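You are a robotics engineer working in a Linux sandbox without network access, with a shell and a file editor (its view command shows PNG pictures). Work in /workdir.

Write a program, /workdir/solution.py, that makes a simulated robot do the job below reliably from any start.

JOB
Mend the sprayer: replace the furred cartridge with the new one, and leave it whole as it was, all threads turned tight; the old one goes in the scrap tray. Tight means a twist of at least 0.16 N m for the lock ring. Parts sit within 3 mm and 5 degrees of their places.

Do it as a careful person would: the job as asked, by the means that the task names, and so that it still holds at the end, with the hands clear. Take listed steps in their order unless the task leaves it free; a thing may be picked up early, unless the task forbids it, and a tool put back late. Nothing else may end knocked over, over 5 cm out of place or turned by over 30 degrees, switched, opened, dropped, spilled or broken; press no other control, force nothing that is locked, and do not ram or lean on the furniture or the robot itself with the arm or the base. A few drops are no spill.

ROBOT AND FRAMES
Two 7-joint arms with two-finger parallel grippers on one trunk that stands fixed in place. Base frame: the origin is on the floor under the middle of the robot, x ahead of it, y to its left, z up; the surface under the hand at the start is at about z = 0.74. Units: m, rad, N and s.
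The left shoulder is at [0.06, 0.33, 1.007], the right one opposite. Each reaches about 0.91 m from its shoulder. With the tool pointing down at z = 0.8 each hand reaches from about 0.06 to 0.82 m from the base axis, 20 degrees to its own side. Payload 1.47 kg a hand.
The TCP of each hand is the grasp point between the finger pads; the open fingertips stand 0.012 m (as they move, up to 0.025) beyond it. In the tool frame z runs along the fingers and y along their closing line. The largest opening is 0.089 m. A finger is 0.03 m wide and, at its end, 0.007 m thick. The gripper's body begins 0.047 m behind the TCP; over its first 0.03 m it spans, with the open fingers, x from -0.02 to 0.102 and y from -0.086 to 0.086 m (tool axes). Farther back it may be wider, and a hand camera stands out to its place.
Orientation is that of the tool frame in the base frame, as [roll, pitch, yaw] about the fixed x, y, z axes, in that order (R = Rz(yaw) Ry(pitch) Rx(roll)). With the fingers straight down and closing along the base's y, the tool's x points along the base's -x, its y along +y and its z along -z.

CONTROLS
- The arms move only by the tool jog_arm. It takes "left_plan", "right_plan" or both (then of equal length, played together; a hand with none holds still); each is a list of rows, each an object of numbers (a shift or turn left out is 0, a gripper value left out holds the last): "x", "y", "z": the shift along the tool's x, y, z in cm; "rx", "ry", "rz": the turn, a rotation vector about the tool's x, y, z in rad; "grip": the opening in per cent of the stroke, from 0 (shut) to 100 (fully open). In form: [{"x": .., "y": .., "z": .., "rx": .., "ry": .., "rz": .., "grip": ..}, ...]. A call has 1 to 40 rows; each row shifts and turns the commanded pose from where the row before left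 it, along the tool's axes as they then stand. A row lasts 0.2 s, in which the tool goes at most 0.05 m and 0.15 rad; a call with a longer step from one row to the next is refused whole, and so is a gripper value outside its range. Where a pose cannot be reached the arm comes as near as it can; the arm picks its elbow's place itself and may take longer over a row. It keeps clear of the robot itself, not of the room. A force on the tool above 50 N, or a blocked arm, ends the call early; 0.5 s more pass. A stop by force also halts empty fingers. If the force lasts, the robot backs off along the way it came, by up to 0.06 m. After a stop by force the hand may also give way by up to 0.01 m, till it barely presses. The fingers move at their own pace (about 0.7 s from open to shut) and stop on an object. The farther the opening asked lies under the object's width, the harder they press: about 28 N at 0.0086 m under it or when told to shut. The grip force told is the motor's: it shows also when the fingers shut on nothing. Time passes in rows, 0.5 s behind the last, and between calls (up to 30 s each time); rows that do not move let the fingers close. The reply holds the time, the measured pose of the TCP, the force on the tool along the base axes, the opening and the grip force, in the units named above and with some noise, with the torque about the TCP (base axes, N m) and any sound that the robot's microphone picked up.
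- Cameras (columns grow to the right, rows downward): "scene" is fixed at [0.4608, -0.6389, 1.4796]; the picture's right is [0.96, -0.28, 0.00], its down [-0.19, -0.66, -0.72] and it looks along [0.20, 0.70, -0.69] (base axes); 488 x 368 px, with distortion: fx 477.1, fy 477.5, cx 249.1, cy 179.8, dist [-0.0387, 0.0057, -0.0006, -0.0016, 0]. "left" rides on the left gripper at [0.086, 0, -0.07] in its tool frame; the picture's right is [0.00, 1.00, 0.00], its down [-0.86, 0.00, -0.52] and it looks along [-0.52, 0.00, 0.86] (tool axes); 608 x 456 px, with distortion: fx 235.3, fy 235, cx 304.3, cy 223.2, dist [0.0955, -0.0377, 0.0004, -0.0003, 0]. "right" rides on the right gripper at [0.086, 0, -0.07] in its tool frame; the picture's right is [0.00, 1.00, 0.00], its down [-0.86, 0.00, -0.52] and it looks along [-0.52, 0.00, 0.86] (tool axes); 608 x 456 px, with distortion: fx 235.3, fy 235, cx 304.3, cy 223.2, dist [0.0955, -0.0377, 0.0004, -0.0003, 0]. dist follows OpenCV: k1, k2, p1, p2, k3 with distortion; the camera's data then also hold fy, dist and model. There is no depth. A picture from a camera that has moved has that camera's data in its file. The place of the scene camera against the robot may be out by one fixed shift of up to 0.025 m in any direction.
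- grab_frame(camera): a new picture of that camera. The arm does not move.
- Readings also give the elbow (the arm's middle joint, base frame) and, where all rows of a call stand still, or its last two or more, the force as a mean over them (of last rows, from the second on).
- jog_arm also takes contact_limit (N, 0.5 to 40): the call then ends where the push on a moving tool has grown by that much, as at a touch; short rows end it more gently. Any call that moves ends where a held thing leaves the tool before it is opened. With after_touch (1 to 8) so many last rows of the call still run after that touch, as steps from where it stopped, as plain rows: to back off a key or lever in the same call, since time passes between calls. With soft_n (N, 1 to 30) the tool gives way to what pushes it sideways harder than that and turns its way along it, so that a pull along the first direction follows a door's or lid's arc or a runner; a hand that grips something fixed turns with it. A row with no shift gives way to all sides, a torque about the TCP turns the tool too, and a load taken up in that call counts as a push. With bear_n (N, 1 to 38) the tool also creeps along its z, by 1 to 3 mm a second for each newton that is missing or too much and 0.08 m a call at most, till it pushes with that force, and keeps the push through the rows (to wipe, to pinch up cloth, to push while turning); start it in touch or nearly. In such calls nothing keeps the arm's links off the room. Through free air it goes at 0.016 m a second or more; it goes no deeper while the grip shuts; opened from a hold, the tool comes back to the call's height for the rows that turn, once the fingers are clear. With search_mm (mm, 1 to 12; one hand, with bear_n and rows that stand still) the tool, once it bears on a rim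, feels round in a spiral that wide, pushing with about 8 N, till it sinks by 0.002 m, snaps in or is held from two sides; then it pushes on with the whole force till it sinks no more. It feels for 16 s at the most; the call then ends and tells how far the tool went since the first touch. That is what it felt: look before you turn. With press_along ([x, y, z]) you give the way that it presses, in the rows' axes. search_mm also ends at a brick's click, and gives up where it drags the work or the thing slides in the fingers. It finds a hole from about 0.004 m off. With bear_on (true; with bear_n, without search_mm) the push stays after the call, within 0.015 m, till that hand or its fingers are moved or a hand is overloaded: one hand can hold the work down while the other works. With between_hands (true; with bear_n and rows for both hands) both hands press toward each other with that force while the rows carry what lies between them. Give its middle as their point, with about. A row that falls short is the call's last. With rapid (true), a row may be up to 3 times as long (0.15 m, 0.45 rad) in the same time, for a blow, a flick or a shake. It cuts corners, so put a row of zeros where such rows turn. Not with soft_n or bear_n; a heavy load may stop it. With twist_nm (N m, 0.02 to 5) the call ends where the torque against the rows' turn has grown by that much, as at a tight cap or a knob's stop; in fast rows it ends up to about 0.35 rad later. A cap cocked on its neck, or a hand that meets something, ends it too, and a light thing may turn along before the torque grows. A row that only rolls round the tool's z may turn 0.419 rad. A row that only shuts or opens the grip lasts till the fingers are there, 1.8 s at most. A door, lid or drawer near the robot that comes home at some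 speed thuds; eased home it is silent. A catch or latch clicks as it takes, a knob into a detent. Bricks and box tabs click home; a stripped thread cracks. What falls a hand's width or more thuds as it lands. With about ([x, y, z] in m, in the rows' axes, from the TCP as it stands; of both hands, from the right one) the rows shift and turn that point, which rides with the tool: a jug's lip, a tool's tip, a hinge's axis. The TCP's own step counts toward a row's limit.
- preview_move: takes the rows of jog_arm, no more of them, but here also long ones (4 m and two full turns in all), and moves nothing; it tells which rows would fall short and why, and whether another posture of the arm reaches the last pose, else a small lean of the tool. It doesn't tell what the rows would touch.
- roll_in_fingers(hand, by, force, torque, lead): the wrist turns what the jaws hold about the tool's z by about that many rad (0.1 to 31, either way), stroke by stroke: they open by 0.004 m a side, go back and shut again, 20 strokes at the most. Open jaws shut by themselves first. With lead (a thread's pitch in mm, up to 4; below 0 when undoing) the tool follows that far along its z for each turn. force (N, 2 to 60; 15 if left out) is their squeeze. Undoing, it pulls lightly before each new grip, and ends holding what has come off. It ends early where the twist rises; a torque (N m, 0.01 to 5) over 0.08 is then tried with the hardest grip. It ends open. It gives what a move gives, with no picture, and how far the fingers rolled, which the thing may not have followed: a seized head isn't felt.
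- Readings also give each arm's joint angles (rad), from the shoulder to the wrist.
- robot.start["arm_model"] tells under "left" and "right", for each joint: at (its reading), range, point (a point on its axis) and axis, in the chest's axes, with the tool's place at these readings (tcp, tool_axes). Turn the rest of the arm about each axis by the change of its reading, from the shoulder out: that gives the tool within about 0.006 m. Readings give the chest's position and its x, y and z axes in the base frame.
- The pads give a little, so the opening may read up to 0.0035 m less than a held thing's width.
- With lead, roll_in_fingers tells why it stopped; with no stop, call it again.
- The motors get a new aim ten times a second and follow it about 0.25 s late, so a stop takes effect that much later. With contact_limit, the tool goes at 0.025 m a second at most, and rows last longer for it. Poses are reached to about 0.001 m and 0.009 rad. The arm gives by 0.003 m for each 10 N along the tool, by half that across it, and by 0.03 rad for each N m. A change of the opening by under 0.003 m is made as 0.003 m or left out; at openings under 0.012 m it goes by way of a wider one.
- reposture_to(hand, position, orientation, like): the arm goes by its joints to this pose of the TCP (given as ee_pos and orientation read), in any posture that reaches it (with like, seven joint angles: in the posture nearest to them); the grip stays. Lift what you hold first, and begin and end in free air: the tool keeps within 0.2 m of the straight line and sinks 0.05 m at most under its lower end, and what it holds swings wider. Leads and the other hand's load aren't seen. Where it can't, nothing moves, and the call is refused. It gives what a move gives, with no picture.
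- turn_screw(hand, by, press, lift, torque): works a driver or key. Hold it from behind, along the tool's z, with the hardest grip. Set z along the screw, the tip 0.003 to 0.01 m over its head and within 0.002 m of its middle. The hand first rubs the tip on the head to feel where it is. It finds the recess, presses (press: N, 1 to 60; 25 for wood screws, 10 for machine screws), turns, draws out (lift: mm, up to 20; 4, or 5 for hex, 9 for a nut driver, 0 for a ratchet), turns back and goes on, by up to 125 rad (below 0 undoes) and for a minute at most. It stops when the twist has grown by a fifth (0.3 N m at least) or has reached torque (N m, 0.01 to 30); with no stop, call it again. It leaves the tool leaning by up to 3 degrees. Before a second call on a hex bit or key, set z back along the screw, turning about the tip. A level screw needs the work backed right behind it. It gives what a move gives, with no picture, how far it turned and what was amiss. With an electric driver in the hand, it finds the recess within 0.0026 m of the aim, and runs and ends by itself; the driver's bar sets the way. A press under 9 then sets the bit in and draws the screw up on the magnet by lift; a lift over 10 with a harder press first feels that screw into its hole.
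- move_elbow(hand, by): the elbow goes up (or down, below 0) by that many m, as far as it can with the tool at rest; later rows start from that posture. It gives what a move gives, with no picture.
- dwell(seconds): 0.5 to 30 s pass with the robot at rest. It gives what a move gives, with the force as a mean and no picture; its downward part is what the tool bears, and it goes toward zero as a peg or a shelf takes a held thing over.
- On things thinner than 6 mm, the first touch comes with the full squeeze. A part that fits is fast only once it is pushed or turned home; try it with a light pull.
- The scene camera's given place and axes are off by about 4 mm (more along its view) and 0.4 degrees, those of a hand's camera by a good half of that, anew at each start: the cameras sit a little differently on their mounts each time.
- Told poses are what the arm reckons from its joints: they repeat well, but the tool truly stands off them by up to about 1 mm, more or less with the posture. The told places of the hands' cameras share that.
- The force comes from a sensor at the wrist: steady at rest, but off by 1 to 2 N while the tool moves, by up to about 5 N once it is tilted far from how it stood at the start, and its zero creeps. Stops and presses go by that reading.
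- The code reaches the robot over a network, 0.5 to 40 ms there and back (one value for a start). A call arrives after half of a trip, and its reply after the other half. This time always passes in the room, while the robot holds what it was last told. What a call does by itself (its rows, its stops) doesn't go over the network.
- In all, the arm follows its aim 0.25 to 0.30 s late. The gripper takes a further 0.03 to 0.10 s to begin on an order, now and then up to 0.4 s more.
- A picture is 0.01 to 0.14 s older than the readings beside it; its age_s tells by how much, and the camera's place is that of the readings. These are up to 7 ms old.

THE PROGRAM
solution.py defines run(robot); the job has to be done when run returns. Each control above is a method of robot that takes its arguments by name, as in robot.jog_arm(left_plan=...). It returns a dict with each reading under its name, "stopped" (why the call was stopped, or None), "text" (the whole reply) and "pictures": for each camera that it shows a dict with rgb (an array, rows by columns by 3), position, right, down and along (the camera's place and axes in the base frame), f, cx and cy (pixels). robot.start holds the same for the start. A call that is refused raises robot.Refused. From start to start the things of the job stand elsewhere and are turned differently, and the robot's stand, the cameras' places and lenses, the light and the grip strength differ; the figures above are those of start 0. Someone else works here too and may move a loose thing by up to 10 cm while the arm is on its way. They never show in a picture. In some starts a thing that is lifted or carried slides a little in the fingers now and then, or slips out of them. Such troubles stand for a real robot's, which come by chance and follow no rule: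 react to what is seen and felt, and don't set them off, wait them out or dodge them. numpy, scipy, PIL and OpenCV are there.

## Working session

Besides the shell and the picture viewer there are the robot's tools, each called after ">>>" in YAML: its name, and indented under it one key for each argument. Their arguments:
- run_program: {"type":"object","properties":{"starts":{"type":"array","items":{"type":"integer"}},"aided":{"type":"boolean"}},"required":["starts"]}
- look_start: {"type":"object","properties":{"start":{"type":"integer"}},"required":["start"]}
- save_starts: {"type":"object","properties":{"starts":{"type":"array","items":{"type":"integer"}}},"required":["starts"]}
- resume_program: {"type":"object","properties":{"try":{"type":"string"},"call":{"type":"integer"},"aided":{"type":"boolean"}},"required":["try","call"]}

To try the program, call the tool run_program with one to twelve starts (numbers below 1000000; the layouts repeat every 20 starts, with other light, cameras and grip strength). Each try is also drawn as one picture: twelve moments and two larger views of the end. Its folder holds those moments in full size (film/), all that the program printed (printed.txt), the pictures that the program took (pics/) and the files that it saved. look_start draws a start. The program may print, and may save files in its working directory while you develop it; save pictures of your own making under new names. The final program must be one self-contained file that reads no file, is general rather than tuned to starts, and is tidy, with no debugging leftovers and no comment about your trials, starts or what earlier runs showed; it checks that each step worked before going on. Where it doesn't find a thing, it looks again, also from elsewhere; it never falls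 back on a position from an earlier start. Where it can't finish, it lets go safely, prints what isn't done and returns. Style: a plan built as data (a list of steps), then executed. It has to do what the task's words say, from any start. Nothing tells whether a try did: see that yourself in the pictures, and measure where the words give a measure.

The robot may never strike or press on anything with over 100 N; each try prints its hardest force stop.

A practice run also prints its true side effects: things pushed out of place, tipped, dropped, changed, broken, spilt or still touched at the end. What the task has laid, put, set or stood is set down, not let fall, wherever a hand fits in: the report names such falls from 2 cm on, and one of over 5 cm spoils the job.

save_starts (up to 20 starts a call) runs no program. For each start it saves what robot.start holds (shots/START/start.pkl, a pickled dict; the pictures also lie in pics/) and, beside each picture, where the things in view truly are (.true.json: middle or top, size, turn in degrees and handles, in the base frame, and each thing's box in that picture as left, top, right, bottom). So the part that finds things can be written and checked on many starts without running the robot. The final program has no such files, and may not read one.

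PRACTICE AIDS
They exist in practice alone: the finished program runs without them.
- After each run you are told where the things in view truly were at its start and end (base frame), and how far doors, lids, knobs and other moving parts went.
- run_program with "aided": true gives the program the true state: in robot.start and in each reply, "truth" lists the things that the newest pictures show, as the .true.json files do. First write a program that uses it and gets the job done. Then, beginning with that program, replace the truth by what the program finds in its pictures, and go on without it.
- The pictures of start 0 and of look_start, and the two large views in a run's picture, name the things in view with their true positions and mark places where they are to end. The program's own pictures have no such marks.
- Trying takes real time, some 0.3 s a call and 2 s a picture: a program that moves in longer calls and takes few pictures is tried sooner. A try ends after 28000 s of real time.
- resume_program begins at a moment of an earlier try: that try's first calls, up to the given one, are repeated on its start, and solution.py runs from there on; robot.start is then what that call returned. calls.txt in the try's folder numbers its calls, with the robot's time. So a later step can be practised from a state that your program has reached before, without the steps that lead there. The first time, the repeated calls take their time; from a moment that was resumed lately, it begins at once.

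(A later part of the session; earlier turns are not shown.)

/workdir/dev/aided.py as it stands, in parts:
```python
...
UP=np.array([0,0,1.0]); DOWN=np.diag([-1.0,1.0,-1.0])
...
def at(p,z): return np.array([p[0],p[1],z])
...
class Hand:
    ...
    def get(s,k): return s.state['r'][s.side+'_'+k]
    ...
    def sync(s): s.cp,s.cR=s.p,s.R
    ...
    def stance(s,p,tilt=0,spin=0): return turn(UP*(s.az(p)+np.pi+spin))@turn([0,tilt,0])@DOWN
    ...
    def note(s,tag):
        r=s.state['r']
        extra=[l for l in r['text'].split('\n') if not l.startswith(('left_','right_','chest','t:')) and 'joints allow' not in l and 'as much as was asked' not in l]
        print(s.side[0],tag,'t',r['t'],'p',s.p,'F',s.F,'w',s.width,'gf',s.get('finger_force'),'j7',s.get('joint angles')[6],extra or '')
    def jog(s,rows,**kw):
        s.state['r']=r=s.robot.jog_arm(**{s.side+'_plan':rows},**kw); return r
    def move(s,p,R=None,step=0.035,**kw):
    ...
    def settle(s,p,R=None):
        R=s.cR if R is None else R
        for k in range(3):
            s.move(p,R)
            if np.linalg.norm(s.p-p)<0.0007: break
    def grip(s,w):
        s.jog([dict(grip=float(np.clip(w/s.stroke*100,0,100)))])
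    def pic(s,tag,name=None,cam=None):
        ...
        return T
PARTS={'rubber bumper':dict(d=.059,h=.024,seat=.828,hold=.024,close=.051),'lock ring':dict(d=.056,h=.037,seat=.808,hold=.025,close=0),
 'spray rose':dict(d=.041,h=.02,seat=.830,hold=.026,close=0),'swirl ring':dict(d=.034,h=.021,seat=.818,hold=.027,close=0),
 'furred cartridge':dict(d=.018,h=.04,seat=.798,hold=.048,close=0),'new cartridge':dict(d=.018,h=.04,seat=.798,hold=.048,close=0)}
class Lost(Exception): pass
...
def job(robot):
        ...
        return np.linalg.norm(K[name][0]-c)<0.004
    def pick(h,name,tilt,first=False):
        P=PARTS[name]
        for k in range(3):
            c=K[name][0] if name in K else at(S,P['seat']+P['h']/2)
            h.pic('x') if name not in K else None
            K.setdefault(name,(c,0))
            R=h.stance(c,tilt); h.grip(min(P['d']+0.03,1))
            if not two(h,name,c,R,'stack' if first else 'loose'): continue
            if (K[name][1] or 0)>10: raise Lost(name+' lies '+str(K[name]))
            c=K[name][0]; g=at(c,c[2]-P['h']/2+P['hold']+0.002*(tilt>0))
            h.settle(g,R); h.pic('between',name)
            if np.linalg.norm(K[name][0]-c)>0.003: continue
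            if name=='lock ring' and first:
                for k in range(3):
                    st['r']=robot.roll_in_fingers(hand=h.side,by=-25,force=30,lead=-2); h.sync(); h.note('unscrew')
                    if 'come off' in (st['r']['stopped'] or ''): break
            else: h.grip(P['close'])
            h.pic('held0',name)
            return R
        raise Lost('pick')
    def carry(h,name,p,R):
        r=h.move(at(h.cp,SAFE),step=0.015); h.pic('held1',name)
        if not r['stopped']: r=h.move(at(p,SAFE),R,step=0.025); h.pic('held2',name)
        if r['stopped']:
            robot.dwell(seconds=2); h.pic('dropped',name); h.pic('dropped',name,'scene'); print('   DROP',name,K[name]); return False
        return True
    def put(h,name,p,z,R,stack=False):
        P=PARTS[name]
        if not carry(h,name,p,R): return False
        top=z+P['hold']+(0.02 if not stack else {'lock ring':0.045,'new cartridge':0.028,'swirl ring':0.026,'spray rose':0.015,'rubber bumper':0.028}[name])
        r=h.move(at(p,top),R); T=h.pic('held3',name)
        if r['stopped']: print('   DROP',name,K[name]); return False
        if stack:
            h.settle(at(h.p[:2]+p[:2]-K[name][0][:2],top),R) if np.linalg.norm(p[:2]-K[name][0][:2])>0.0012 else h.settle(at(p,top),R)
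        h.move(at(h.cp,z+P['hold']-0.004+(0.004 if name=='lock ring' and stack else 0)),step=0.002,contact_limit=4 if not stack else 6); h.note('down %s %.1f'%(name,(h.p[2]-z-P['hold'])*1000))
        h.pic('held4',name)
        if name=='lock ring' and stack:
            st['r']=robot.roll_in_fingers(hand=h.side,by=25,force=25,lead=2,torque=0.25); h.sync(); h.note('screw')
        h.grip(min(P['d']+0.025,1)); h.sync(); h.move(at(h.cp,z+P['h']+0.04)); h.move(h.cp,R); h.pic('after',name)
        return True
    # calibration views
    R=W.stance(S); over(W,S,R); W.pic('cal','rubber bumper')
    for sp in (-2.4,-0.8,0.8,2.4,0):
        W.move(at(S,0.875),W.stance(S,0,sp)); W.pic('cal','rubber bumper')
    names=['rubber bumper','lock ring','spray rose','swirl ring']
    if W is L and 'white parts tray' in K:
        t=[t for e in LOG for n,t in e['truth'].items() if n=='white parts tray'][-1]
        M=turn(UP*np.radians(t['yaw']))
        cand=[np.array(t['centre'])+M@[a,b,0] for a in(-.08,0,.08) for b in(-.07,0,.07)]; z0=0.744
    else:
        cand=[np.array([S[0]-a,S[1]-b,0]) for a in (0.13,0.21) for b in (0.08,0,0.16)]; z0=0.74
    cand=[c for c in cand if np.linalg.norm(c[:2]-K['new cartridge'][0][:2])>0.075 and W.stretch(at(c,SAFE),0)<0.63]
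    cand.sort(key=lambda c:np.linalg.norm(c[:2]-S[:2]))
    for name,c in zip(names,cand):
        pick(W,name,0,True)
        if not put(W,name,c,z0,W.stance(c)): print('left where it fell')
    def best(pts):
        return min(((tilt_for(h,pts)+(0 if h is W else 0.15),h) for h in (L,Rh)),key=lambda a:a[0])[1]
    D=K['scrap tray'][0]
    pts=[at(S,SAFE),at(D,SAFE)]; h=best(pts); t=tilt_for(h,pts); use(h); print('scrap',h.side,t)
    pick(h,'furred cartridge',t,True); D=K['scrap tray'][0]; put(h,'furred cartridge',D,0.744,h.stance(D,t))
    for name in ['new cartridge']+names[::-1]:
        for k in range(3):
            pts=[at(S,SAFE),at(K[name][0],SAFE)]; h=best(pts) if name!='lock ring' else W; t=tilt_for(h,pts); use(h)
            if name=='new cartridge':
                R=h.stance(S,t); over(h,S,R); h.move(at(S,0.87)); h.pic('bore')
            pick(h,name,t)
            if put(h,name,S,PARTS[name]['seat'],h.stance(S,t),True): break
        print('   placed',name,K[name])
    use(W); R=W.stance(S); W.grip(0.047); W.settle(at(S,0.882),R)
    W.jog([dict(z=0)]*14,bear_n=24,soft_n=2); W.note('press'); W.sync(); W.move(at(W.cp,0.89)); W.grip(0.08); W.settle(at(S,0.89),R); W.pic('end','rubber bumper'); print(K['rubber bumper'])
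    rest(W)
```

View /workdir/pics/v.png

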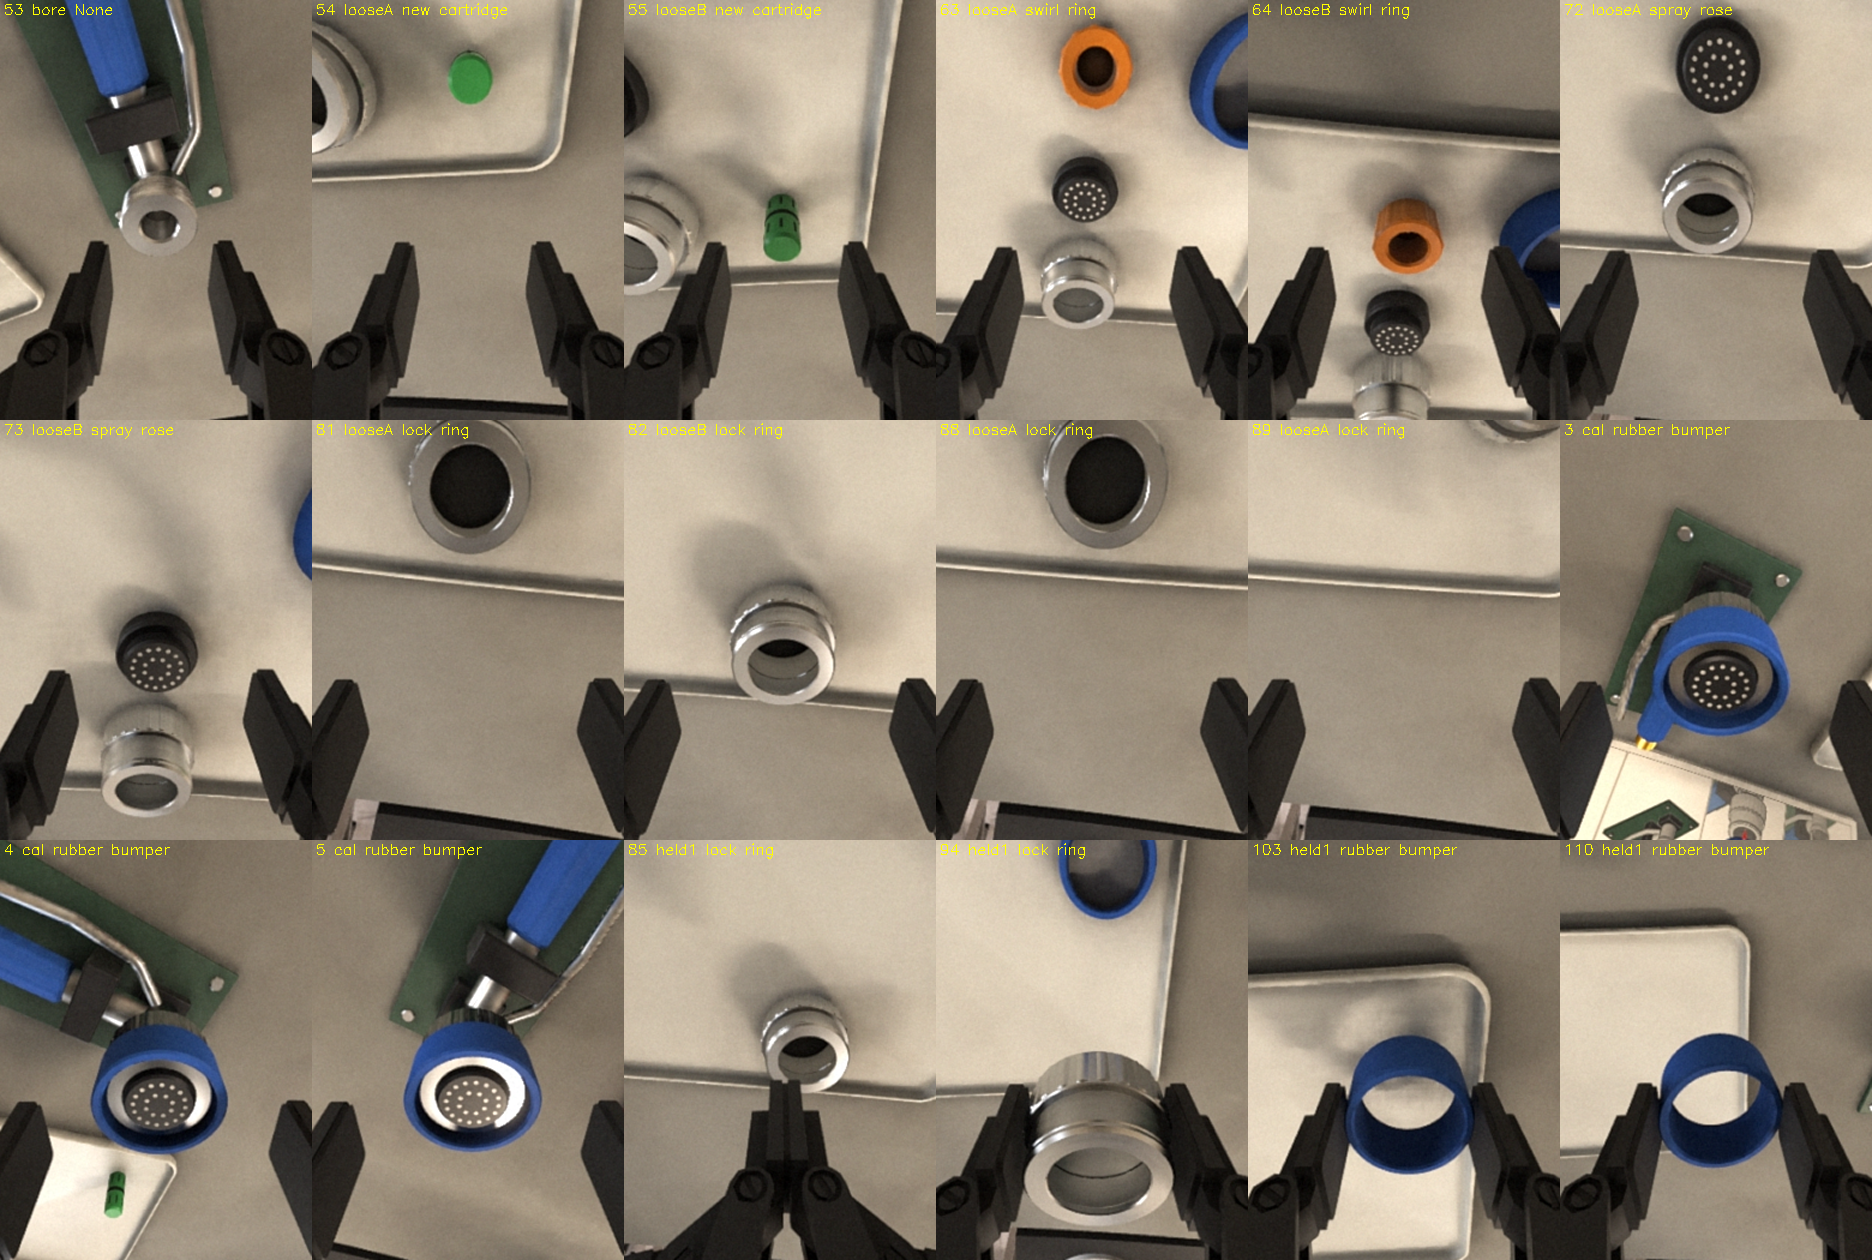

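```bash
cd /workdir; python3 - <<'E'
s=open('dev/aided.py').read()
a=s.index("            if name=='lock ring' and first:"); b=s.index("            h.pic('held0',name)")
s=s[:a]+"""            if name=='lock ring' and first: unscrew(h,g,R)
            elif wall: h.grip(0)
            else: h.grip(P['close'])
"""+s[b:]
s=s.replace("R=h.stance(c,tilt); h.grip(min(P['d']+0.03,1))","wall=name=='rubber bumper' and not first\n            R=h.stance(c,tilt); h.grip(min(P['d']+0.022,1))")
s=s.replace("            h.settle(g,R); h.pic('between',name)","""            if wall: g=at(c+0.025*R[:,1],c[2]+0.012+0.0155); h.grip(0.024); h.move(g+UP*0.02,R)
            h.settle(g,R); h.pic('between',name)""")
s=s.replace("hold=.024,close=.051","hold=.024,close=.049")
s=s.replace("    def pick(h,name,tilt,first=False):","""    def stroke(h,a,**kw):
        n=int(np.ceil(abs(a)/0.148))
        r=h.jog([dict(rz=a/n,z=0.2*a/n/(2*np.pi))]*n,**kw); h.sync(); return r
    def back(h,p,a):
        h.grip(0.07); h.sync(); h.move(p,h.stance(S,0,a)); h.settle(p,h.stance(S,0,a))
    def Tz(h): return h.get('ft_torque')[2]
    def unscrew(h,g,R):
        done=0
        for k,(a0,a1) in enumerate([(0,2.7),(-2.7,2.7),(-2.7,2.7),(-2.7,0),(-2.7,0),(-2.7,0)]):
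            if k: back(h,g+UP*min(done/2/np.pi*0.002,0.005),a0)
            h.grip(0); 
            if k==0: stroke(h,-0.05); print('   breakaway',Tz(h))
            stroke(h,a0-a1); done+=a1-a0; h.note('stroke %.1f T %.2f'%(done,Tz(h)))
            if k>=3:
                z=h.p[2]; f=h.F[2]; h.move(h.cp+UP*0.004,step=0.002); print('   pull',h.p[2]-z,h.F[2]-f)
                if h.p[2]-z>0.0028 and h.F[2]-f>-3: return
        raise Lost('unscrew')
    def screw(h):
        g=h.p.copy(); done=0
        for k,(a0,a1) in enumerate([(0,-2.7),(2.7,-2.7),(2.7,-2.7),(2.7,-2.7),(2.7,-2.7)]):
            if k: back(h,g-UP*done/2/np.pi*0.002,a0); h.grip(0)
            j=h.get('joint angles')[6]
            r=stroke(h,a0-a1,twist_nm=0.09); done+=abs(h.get('joint angles')[6]-j); h.note('stroke %.1f T %.2f %s'%(done,Tz(h),r['stopped']))
            if r['stopped']:
                for i in range(15):
                    h.jog([dict(rz=0.04)]); print('   T',Tz(h),h.get('joint angles')[6])
                    if Tz(h)>0.25: return
    def pick(h,name,tilt,first=False):""")
a=s.index("            st['r']=robot.roll_in_fingers(hand=h.side,by=25"); b=s.index("        h.grip(min(P['d']+0.025,1))")
s=s[:a]+"            screw(h)\n"+s[b:]
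s=s.replace("""        P=PARTS[name]
        if not carry(h,name,p,R): return False""","""        P=dict(PARTS[name]); wall=name=='rubber bumper' and stack; p0=p
        if wall: p=p+0.025*R[:,1]; P['hold']=0.0395; P['d']=-0.003
        if not carry(h,name,p,R): return False""")
s=s.replace("h.settle(at(h.p[:2]+p[:2]-K[name][0][:2],top),R) if np.linalg.norm(p[:2]-K[name][0][:2])>0.0012 else h.settle(at(p,top),R)","h.settle(at(h.p[:2]+p0[:2]-K[name][0][:2],top),R)")
s=s.replace("(0.004 if name=='lock ring' and stack else 0))","(0.004 if name=='lock ring' and stack else 0.013 if wall else 0))").replace("contact_limit=4 if not stack else 6","contact_limit=4 if not stack else 10")
s=s.replace("h.move(at(h.cp,z+P['h']+0.04)); h.move(h.cp,R);","h.move(at(h.cp,z+P['h']+0.04)); h.move(at(p0,h.cp[2]),R);")
s=s.replace("        if r['stopped']:\n            robot.dwell","        if r['stopped'] or h.width<0.004:\n            robot.dwell")
s=s.replace("if not r['stopped']: r=h.move(at(p,SAFE)","if not r['stopped'] and h.width>0.004: r=h.move(at(p,SAFE)")
a=s.index("    if W is L and 'white parts"); b=s.index("    for name,c in zip(names,cand):")
s=s[:a]+"""    z0=0.74
    cand=[np.array([S[0]-a,S[1]-b,0]) for a,b in [(0.21,0.02),(0.17,0.11),(0.08,0.11),(0.26,0.11)]] if W is L else [np.array([S[0]-a,S[1]-b,0]) for a,b in [(0.21,0.02),(0.25,0.11),(0.11,-0.04),(0.17,0.11)]]
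"""+s[b:]
s=s.replace("""        pick(W,name,0,True)
        if not put(W,name,c,z0,W.stance(c)): print('left where it fell')""","""        pick(W,name,0,True)
        if not put(W,name,c,z0,W.stance(c)): raise Lost('dropped in taking apart')""")
s=s.replace("put(h,'furred cartridge',D,0.744,h.stance(D,t))","\n    if not put(h,'furred cartridge',D,0.744,h.stance(D,t)): raise Lost('old dropped')")
s=s.replace("W.sync(); W.move(at(W.cp,0.89)); W.grip(0.08);","W.sync(); W.move(at(W.cp,0.89)); W.move(at(W.cp,0.89)); W.grip(0.08);")
open('dev/aided.py','w').write(s)
E
cp dev/aided.py solution.py
cat > dev/summ.py <<'E'
import sys,re
for f in sys.argv[1:]:
    print('==',f); last=None
    for l in open(f+'/printed.txt'):
        l=re.sub(' +',' ',l.rstrip())
        m=re.search(r'(held\d) (.*) t (\S+) in hand \[(.*)\] tilt (\S+)',l)
        if m:
            v=[float(x) for x in m[4].split()]
            if m[1]!='held0' and last and (max(abs(a-b) for a,b in zip(v,last[0]))>1.8 or abs(int(m[5])-last[1])>2): print('  SLIDE',m[1],m[2],m[3],[round(a-b,1) for a,b in zip(v,last[0])],m[5])
            last=(v,int(m[5]))
        elif any(k in l for k in('MOVED','DROP','LOST','thud','left the tool','out of reach','Error','crack')): print(l[:220])
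E
```

```text
(no output)
```

>>> run_program:
  starts: [7,17]
  aided: true

```text
start 7: the program ran to its end; ended at 166 s after 95 calls; force stops 0; side effects: spray lock is still touched; picture: runs/013_start7/film.png
truly, at the start (base frame, m): new cartridge middle [0.613, 0.191, 0.764], turned -114.0 degrees; spray rose middle [0.67, -0.02, 0.84], turned -90.0 degrees; lock ring middle [0.67, -0.02, 0.827], turned -90.0 degrees; rubber bumper middle [0.67, -0.02, 0.84], turned -90.0 degrees; spray scrap top [0.69, -0.26, 0.744], turned -90.0 degrees; scrap tray middle [0.69, -0.26, 0.755], turned -90.0 degrees
truly, at the end (base frame, m): new cartridge middle [0.613, 0.191, 0.764], turned -114.0 degrees; spray rose middle [0.67, -0.02, 0.84], turned -90.0 degrees; lock ring middle [0.67, -0.02, 0.833], turned 65.0 degrees; rubber bumper middle [0.461, -0.04, 0.752], turned -81.0 degrees; spray scrap top [0.69, -0.26, 0.744], turned -90.0 degrees; scrap tray middle [0.69, -0.26, 0.755], turned -90.0 degrees; white parts tray middle [0.704, 0.238, 0.746], turned -114.0 degrees; sprayer leaflet middle [0.983, -0.058, 0.873], turned -90.0 degrees
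work right 0.6439484481265526 0.625428880048196
    held0 rubber bumper t 45.6 in hand [ 0.0129  1.5846 12.1975] tilt 0 w 0.0588 24.7
r heard t 47.1 p [ 0.6698 -0.0196  0.9046] F [0.1 0.  0.3] w 0.0588 gf 24.8 j7 -0.068 ['heard: pop']
    held1 rubber bumper t 47.1 in hand [ 0.459   1.8101 11.5962] tilt 0 w 0.0588 24.8
    held2 rubber bumper t 49.6 in hand [-0.5312  1.1936 12.5009] tilt 0 w 0.0588 24.5
    held3 rubber bumper t 51.0 in hand [ 0.2641  1.2065 12.1969] tilt 0 w 0.0588 25.1
r STOP [ 0.46   -0.0398  0.76  ] t 54.1 p [ 0.4597 -0.0394  0.7644] F [-0.6  0.1  0.8] w 0.0588 gf 24.1 j7 -0.079 
r down rubber bumper 0.4 t 54.1 p [ 0.4597 -0.0394  0.7644] F [-0.6  0.1  0.8] w 0.0588 gf 24.1 j7 -0.079 
    held4 rubber bumper t 54.1 in hand [ 0.7057  1.2779 12.3967] tilt 0 w 0.0588 24.1
   breakaway -0.29
r stroke 2.7 T -0.04 t 73.5 p [ 0.6683 -0.0191  0.835 ] F [-6.   0.6  4.4] w 0.0556 gf 27.5 j7 -2.628 
r stroke 8.1 T -0.02 t 94.5 p [ 0.6687 -0.019   0.8368] F [-7.5 -0.6  5. ] w 0.0553 gf 27.8 j7 -2.573 
r stroke 13.5 T -0.02 t 116.0 p [ 0.6686 -0.0189  0.8376] F [-5.1  0.9  3.8] w 0.0556 gf 27.5 j7 -2.562 
r stroke 16.2 T 0.01 t 134.2 p [ 0.6683 -0.0193  0.8385] F [-4.1  0.3  1.8] w 0.056 gf 27.9 j7 -0.035 
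   pull 0.0015999999999999348 -3.3
r stroke 18.9 T -0.02 t 149.3 p [ 0.6689 -0.0192  0.8393] F [-3.8  2.   2.8] w 0.056 gf 27.8 j7 -0.038 
   pull 0.00039999999999995595 -4.3
r stroke 21.6 T -0.01 t 164.4 p [ 0.6687 -0.019   0.8396] F [-4.2  0.5  2.6] w 0.0556 gf 27.5 j7 -0.033 
   pull 0.0007000000000000339 -4.1
LOST unscrew

start 17: the program ran to its end; ended at 450 s after 347 calls; force stops 0; side effects: none; picture: runs/013_start17/film.png
truly, at the start (base frame, m): new cartridge middle [0.624, 0.247, 0.764], turned -100.0 degrees; spray rose middle [0.67, 0.08, 0.84], turned -90.0 degrees; lock ring middle [0.67, 0.08, 0.827], turned -90.0 degrees; rubber bumper middle [0.67, 0.08, 0.84], turned -90.0 degrees; spray scrap top [0.69, -0.16, 0.744], turned -90.0 degrees; scrap tray middle [0.69, -0.16, 0.755], turned -90.0 degrees; white parts tray middle [0.701, 0.314, 0.746], turned -100.0 degrees
truly, at the end (base frame, m): spray rose middle [0.67, 0.08, 0.84], turned -90.0 degrees; lock ring middle [0.67, 0.08, 0.827], turned 109.0 degrees; rubber bumper middle [0.67, 0.08, 0.84], turned -93.0 degrees; furred cartridge middle [0.691, -0.159, 0.764], turned -109.0 degrees; spray scrap top [0.69, -0.16, 0.744], turned -90.0 degrees; white parts tray middle [0.701, 0.314, 0.746], turned -100.0 degrees

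    held4 spray rose t 311.0 in hand [-0.5878  0.2016 16.2992] tilt 0 w 0.0404 28.0
   placed spray rose (array([0.67 , 0.079, 0.84 ]), 0)
    held0 lock ring t 324.8 in hand [0.2826 0.5303 6.7007] tilt 0 w 0.0548 27.9
    held1 lock ring t 327.4 in hand [ 0.0014 -0.1382  6.3001] tilt 0 w 0.0548 28.0
    held2 lock ring t 329.8 in hand [ 0.2269 -0.1957  6.5008] tilt 0 w 0.0548 27.8
    held3 lock ring t 330.7 in hand [-0.4921  0.4344  6.1975] tilt 0 w 0.0548 27.6
l STOP [0.6707 0.0802 0.833 ] t 336.4 p [0.6699 0.0801 0.844 ] F [ 0.4 -0.1 -0.1] w 0.0548 gf 27.7 j7 -0.112 
l down lock ring 11.0 t 336.4 p [0.6699 0.0801 0.844 ] F [ 0.4 -0.1 -0.1] w 0.0548 gf 27.7 j7 -0.112 
    held4 lock ring t 336.4 in hand [ 0.1064  0.0738 12.0001] tilt 0 w 0.0548 27.7
l stroke 2.5 T 0.01 None t 341.2 p [0.6701 0.0802 0.8431] F [-0.2 -0.2 -2.9] w 0.0548 gf 28.1 j7 -2.606 
l stroke 7.5 T -0.04 None t 365.3 p [0.6706 0.0803 0.8419] F [ 0.5 -0.6  0.1] w 0.0556 gf 27.4 j7 -2.608 
l stroke 12.5 T 0.04 None t 387.3 p [0.6703 0.0799 0.8407] F [ 3.4 -0.8  0.1] w 0.056 gf 27.7 j7 -2.602 
l stroke 14.3 T -0.10 stopped in row 15 (left hand): the torque grew by the amount asked; the commanded pose is now the measured one t 404.1 p [0.6697 0.0803 0.8398] F [ 0.3  0.6 -0.1] w 0.0556 gf 27.8 j7 0.66 ['stopped in row 15 (left hand): the torque grew by the amount asked; the commanded pose is now the measured one']
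   T 0.17 0.635
   T 0.17 0.593
   T 0.22 0.562
   T 0.24 0.522
   T 0.27 0.489
   placed lock ring (array([0.67 , 0.08 , 0.827]), 0)
    held0 rubber bumper t 422.2 in hand [ -0.2899 -24.8658  28.0859] tilt 0 w 0.0092 28.5
    held1 rubber bumper t 424.6 in hand [ -0.3738 -24.8096  27.5861] tilt 0 w 0.0092 28.5
    held2 rubber bumper t 427.2 in hand [  0.1161 -25.1935  28.1401] tilt 0 w 0.0092 27.7
    held3 rubber bumper t 428.0 in hand [ -0.0645 -25.5635  28.0407] tilt 0 w 0.0092 27.5
l down rubber bumper 8.7 t 431.3 p [0.66   0.0567 0.8762] F [ 0.5  0.3 -0.4] w 0.0092 gf 28.1 j7 -0.061 
    held4 rubber bumper t 431.3 in hand [ -0.531  -24.9266  28.2403] tilt 0 w 0.0092 28.1
   placed rubber bumper (array([0.67 , 0.08 , 0.842]), 0)
l press t 440.6 p [0.6705 0.0791 0.8744] F [-0.5 -0.3 24.6] w 0.0476 gf 6.9 j7 -0.099 ['heard: snap']
l STOP [0.6705 0.0791 0.89  ] t 442.1 p [0.668  0.079  0.8758] F [ 0.2 -0.5  1. ] w 0.0472 gf 0.1 j7 -0.098 ['stopped in row 1 (left hand): the held thing left the tool; the commanded pose is now the measured one']
(array([0.67, 0.08, 0.84]), 0)
```

```bash
cd /workdir; python3 dev/summ.py runs/013*; grep -E "stroke|pull|breakaway|^   T|down|press|placed|held. rubber" runs/013_start7/printed.txt | sed 's/  */ /g' | cut -c1-150
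```

```text
== runs/013_start17
  SLIDE held4 lock ring 336.4 [0.6, -0.4, 5.8] 0
l STOP [0.6705 0.0791 0.89 ] t 442.1 p [0.668 0.079 0.8758] F [ 0.2 -0.5 1. ] w 0.0472 gf 0.1 j7 -0.098 ['stopped in row 1 (left hand): the held thing left the tool; the commanded pose is now the measured one']
== runs/013_start7
LOST unscrew
 held0 rubber bumper t 45.6 in hand [ 0.0129 1.5846 12.1975] tilt 0 w 0.0588 24.7
 held1 rubber bumper t 47.1 in hand [ 0.459 1.8101 11.5962] tilt 0 w 0.0588 24.8
 held2 rubber bumper t 49.6 in hand [-0.5312 1.1936 12.5009] tilt 0 w 0.0588 24.5
 held3 rubber bumper t 51.0 in hand [ 0.2641 1.2065 12.1969] tilt 0 w 0.0588 25.1
r down rubber bumper 0.4 t 54.1 p [ 0.4597 -0.0394 0.7644] F [-0.6 0.1 0.8] w 0.0588 gf 24.1 j7 -0.079 
 held4 rubber bumper t 54.1 in hand [ 0.7057 1.2779 12.3967] tilt 0 w 0.0588 24.1
 breakaway -0.29
r stroke 2.7 T -0.04 t 73.5 p [ 0.6683 -0.0191 0.835 ] F [-6. 0.6 4.4] w 0.0556 gf 27.5 j7 -2.628 
r stroke 8.1 T -0.02 t 94.5 p [ 0.6687 -0.019 0.8368] F [-7.5 -0.6 5. ] w 0.0553 gf 27.8 j7 -2.573 
r stroke 13.5 T -0.02 t 116.0 p [ 0.6686 -0.0189 0.8376] F [-5.1 0.9 3.8] w 0.0556 gf 27.5 j7 -2.562 
r stroke 16.2 T 0.01 t 134.2 p [ 0.6683 -0.0193 0.8385] F [-4.1 0.3 1.8] w 0.056 gf 27.9 j7 -0.035 
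 pull 0.0015999999999999348 -3.3
r stroke 18.9 T -0.02 t 149.3 p [ 0.6689 -0.0192 0.8393] F [-3.8 2. 2.8] w 0.056 gf 27.8 j7 -0.038 
 pull 0.00039999999999995595 -4.3
r stroke 21.6 T -0.01 t 164.4 p [ 0.6687 -0.019 0.8396] F [-4.2 0.5 2.6] w 0.0556 gf 27.5 j7 -0.033 
 pull 0.0007000000000000339 -4.1
```

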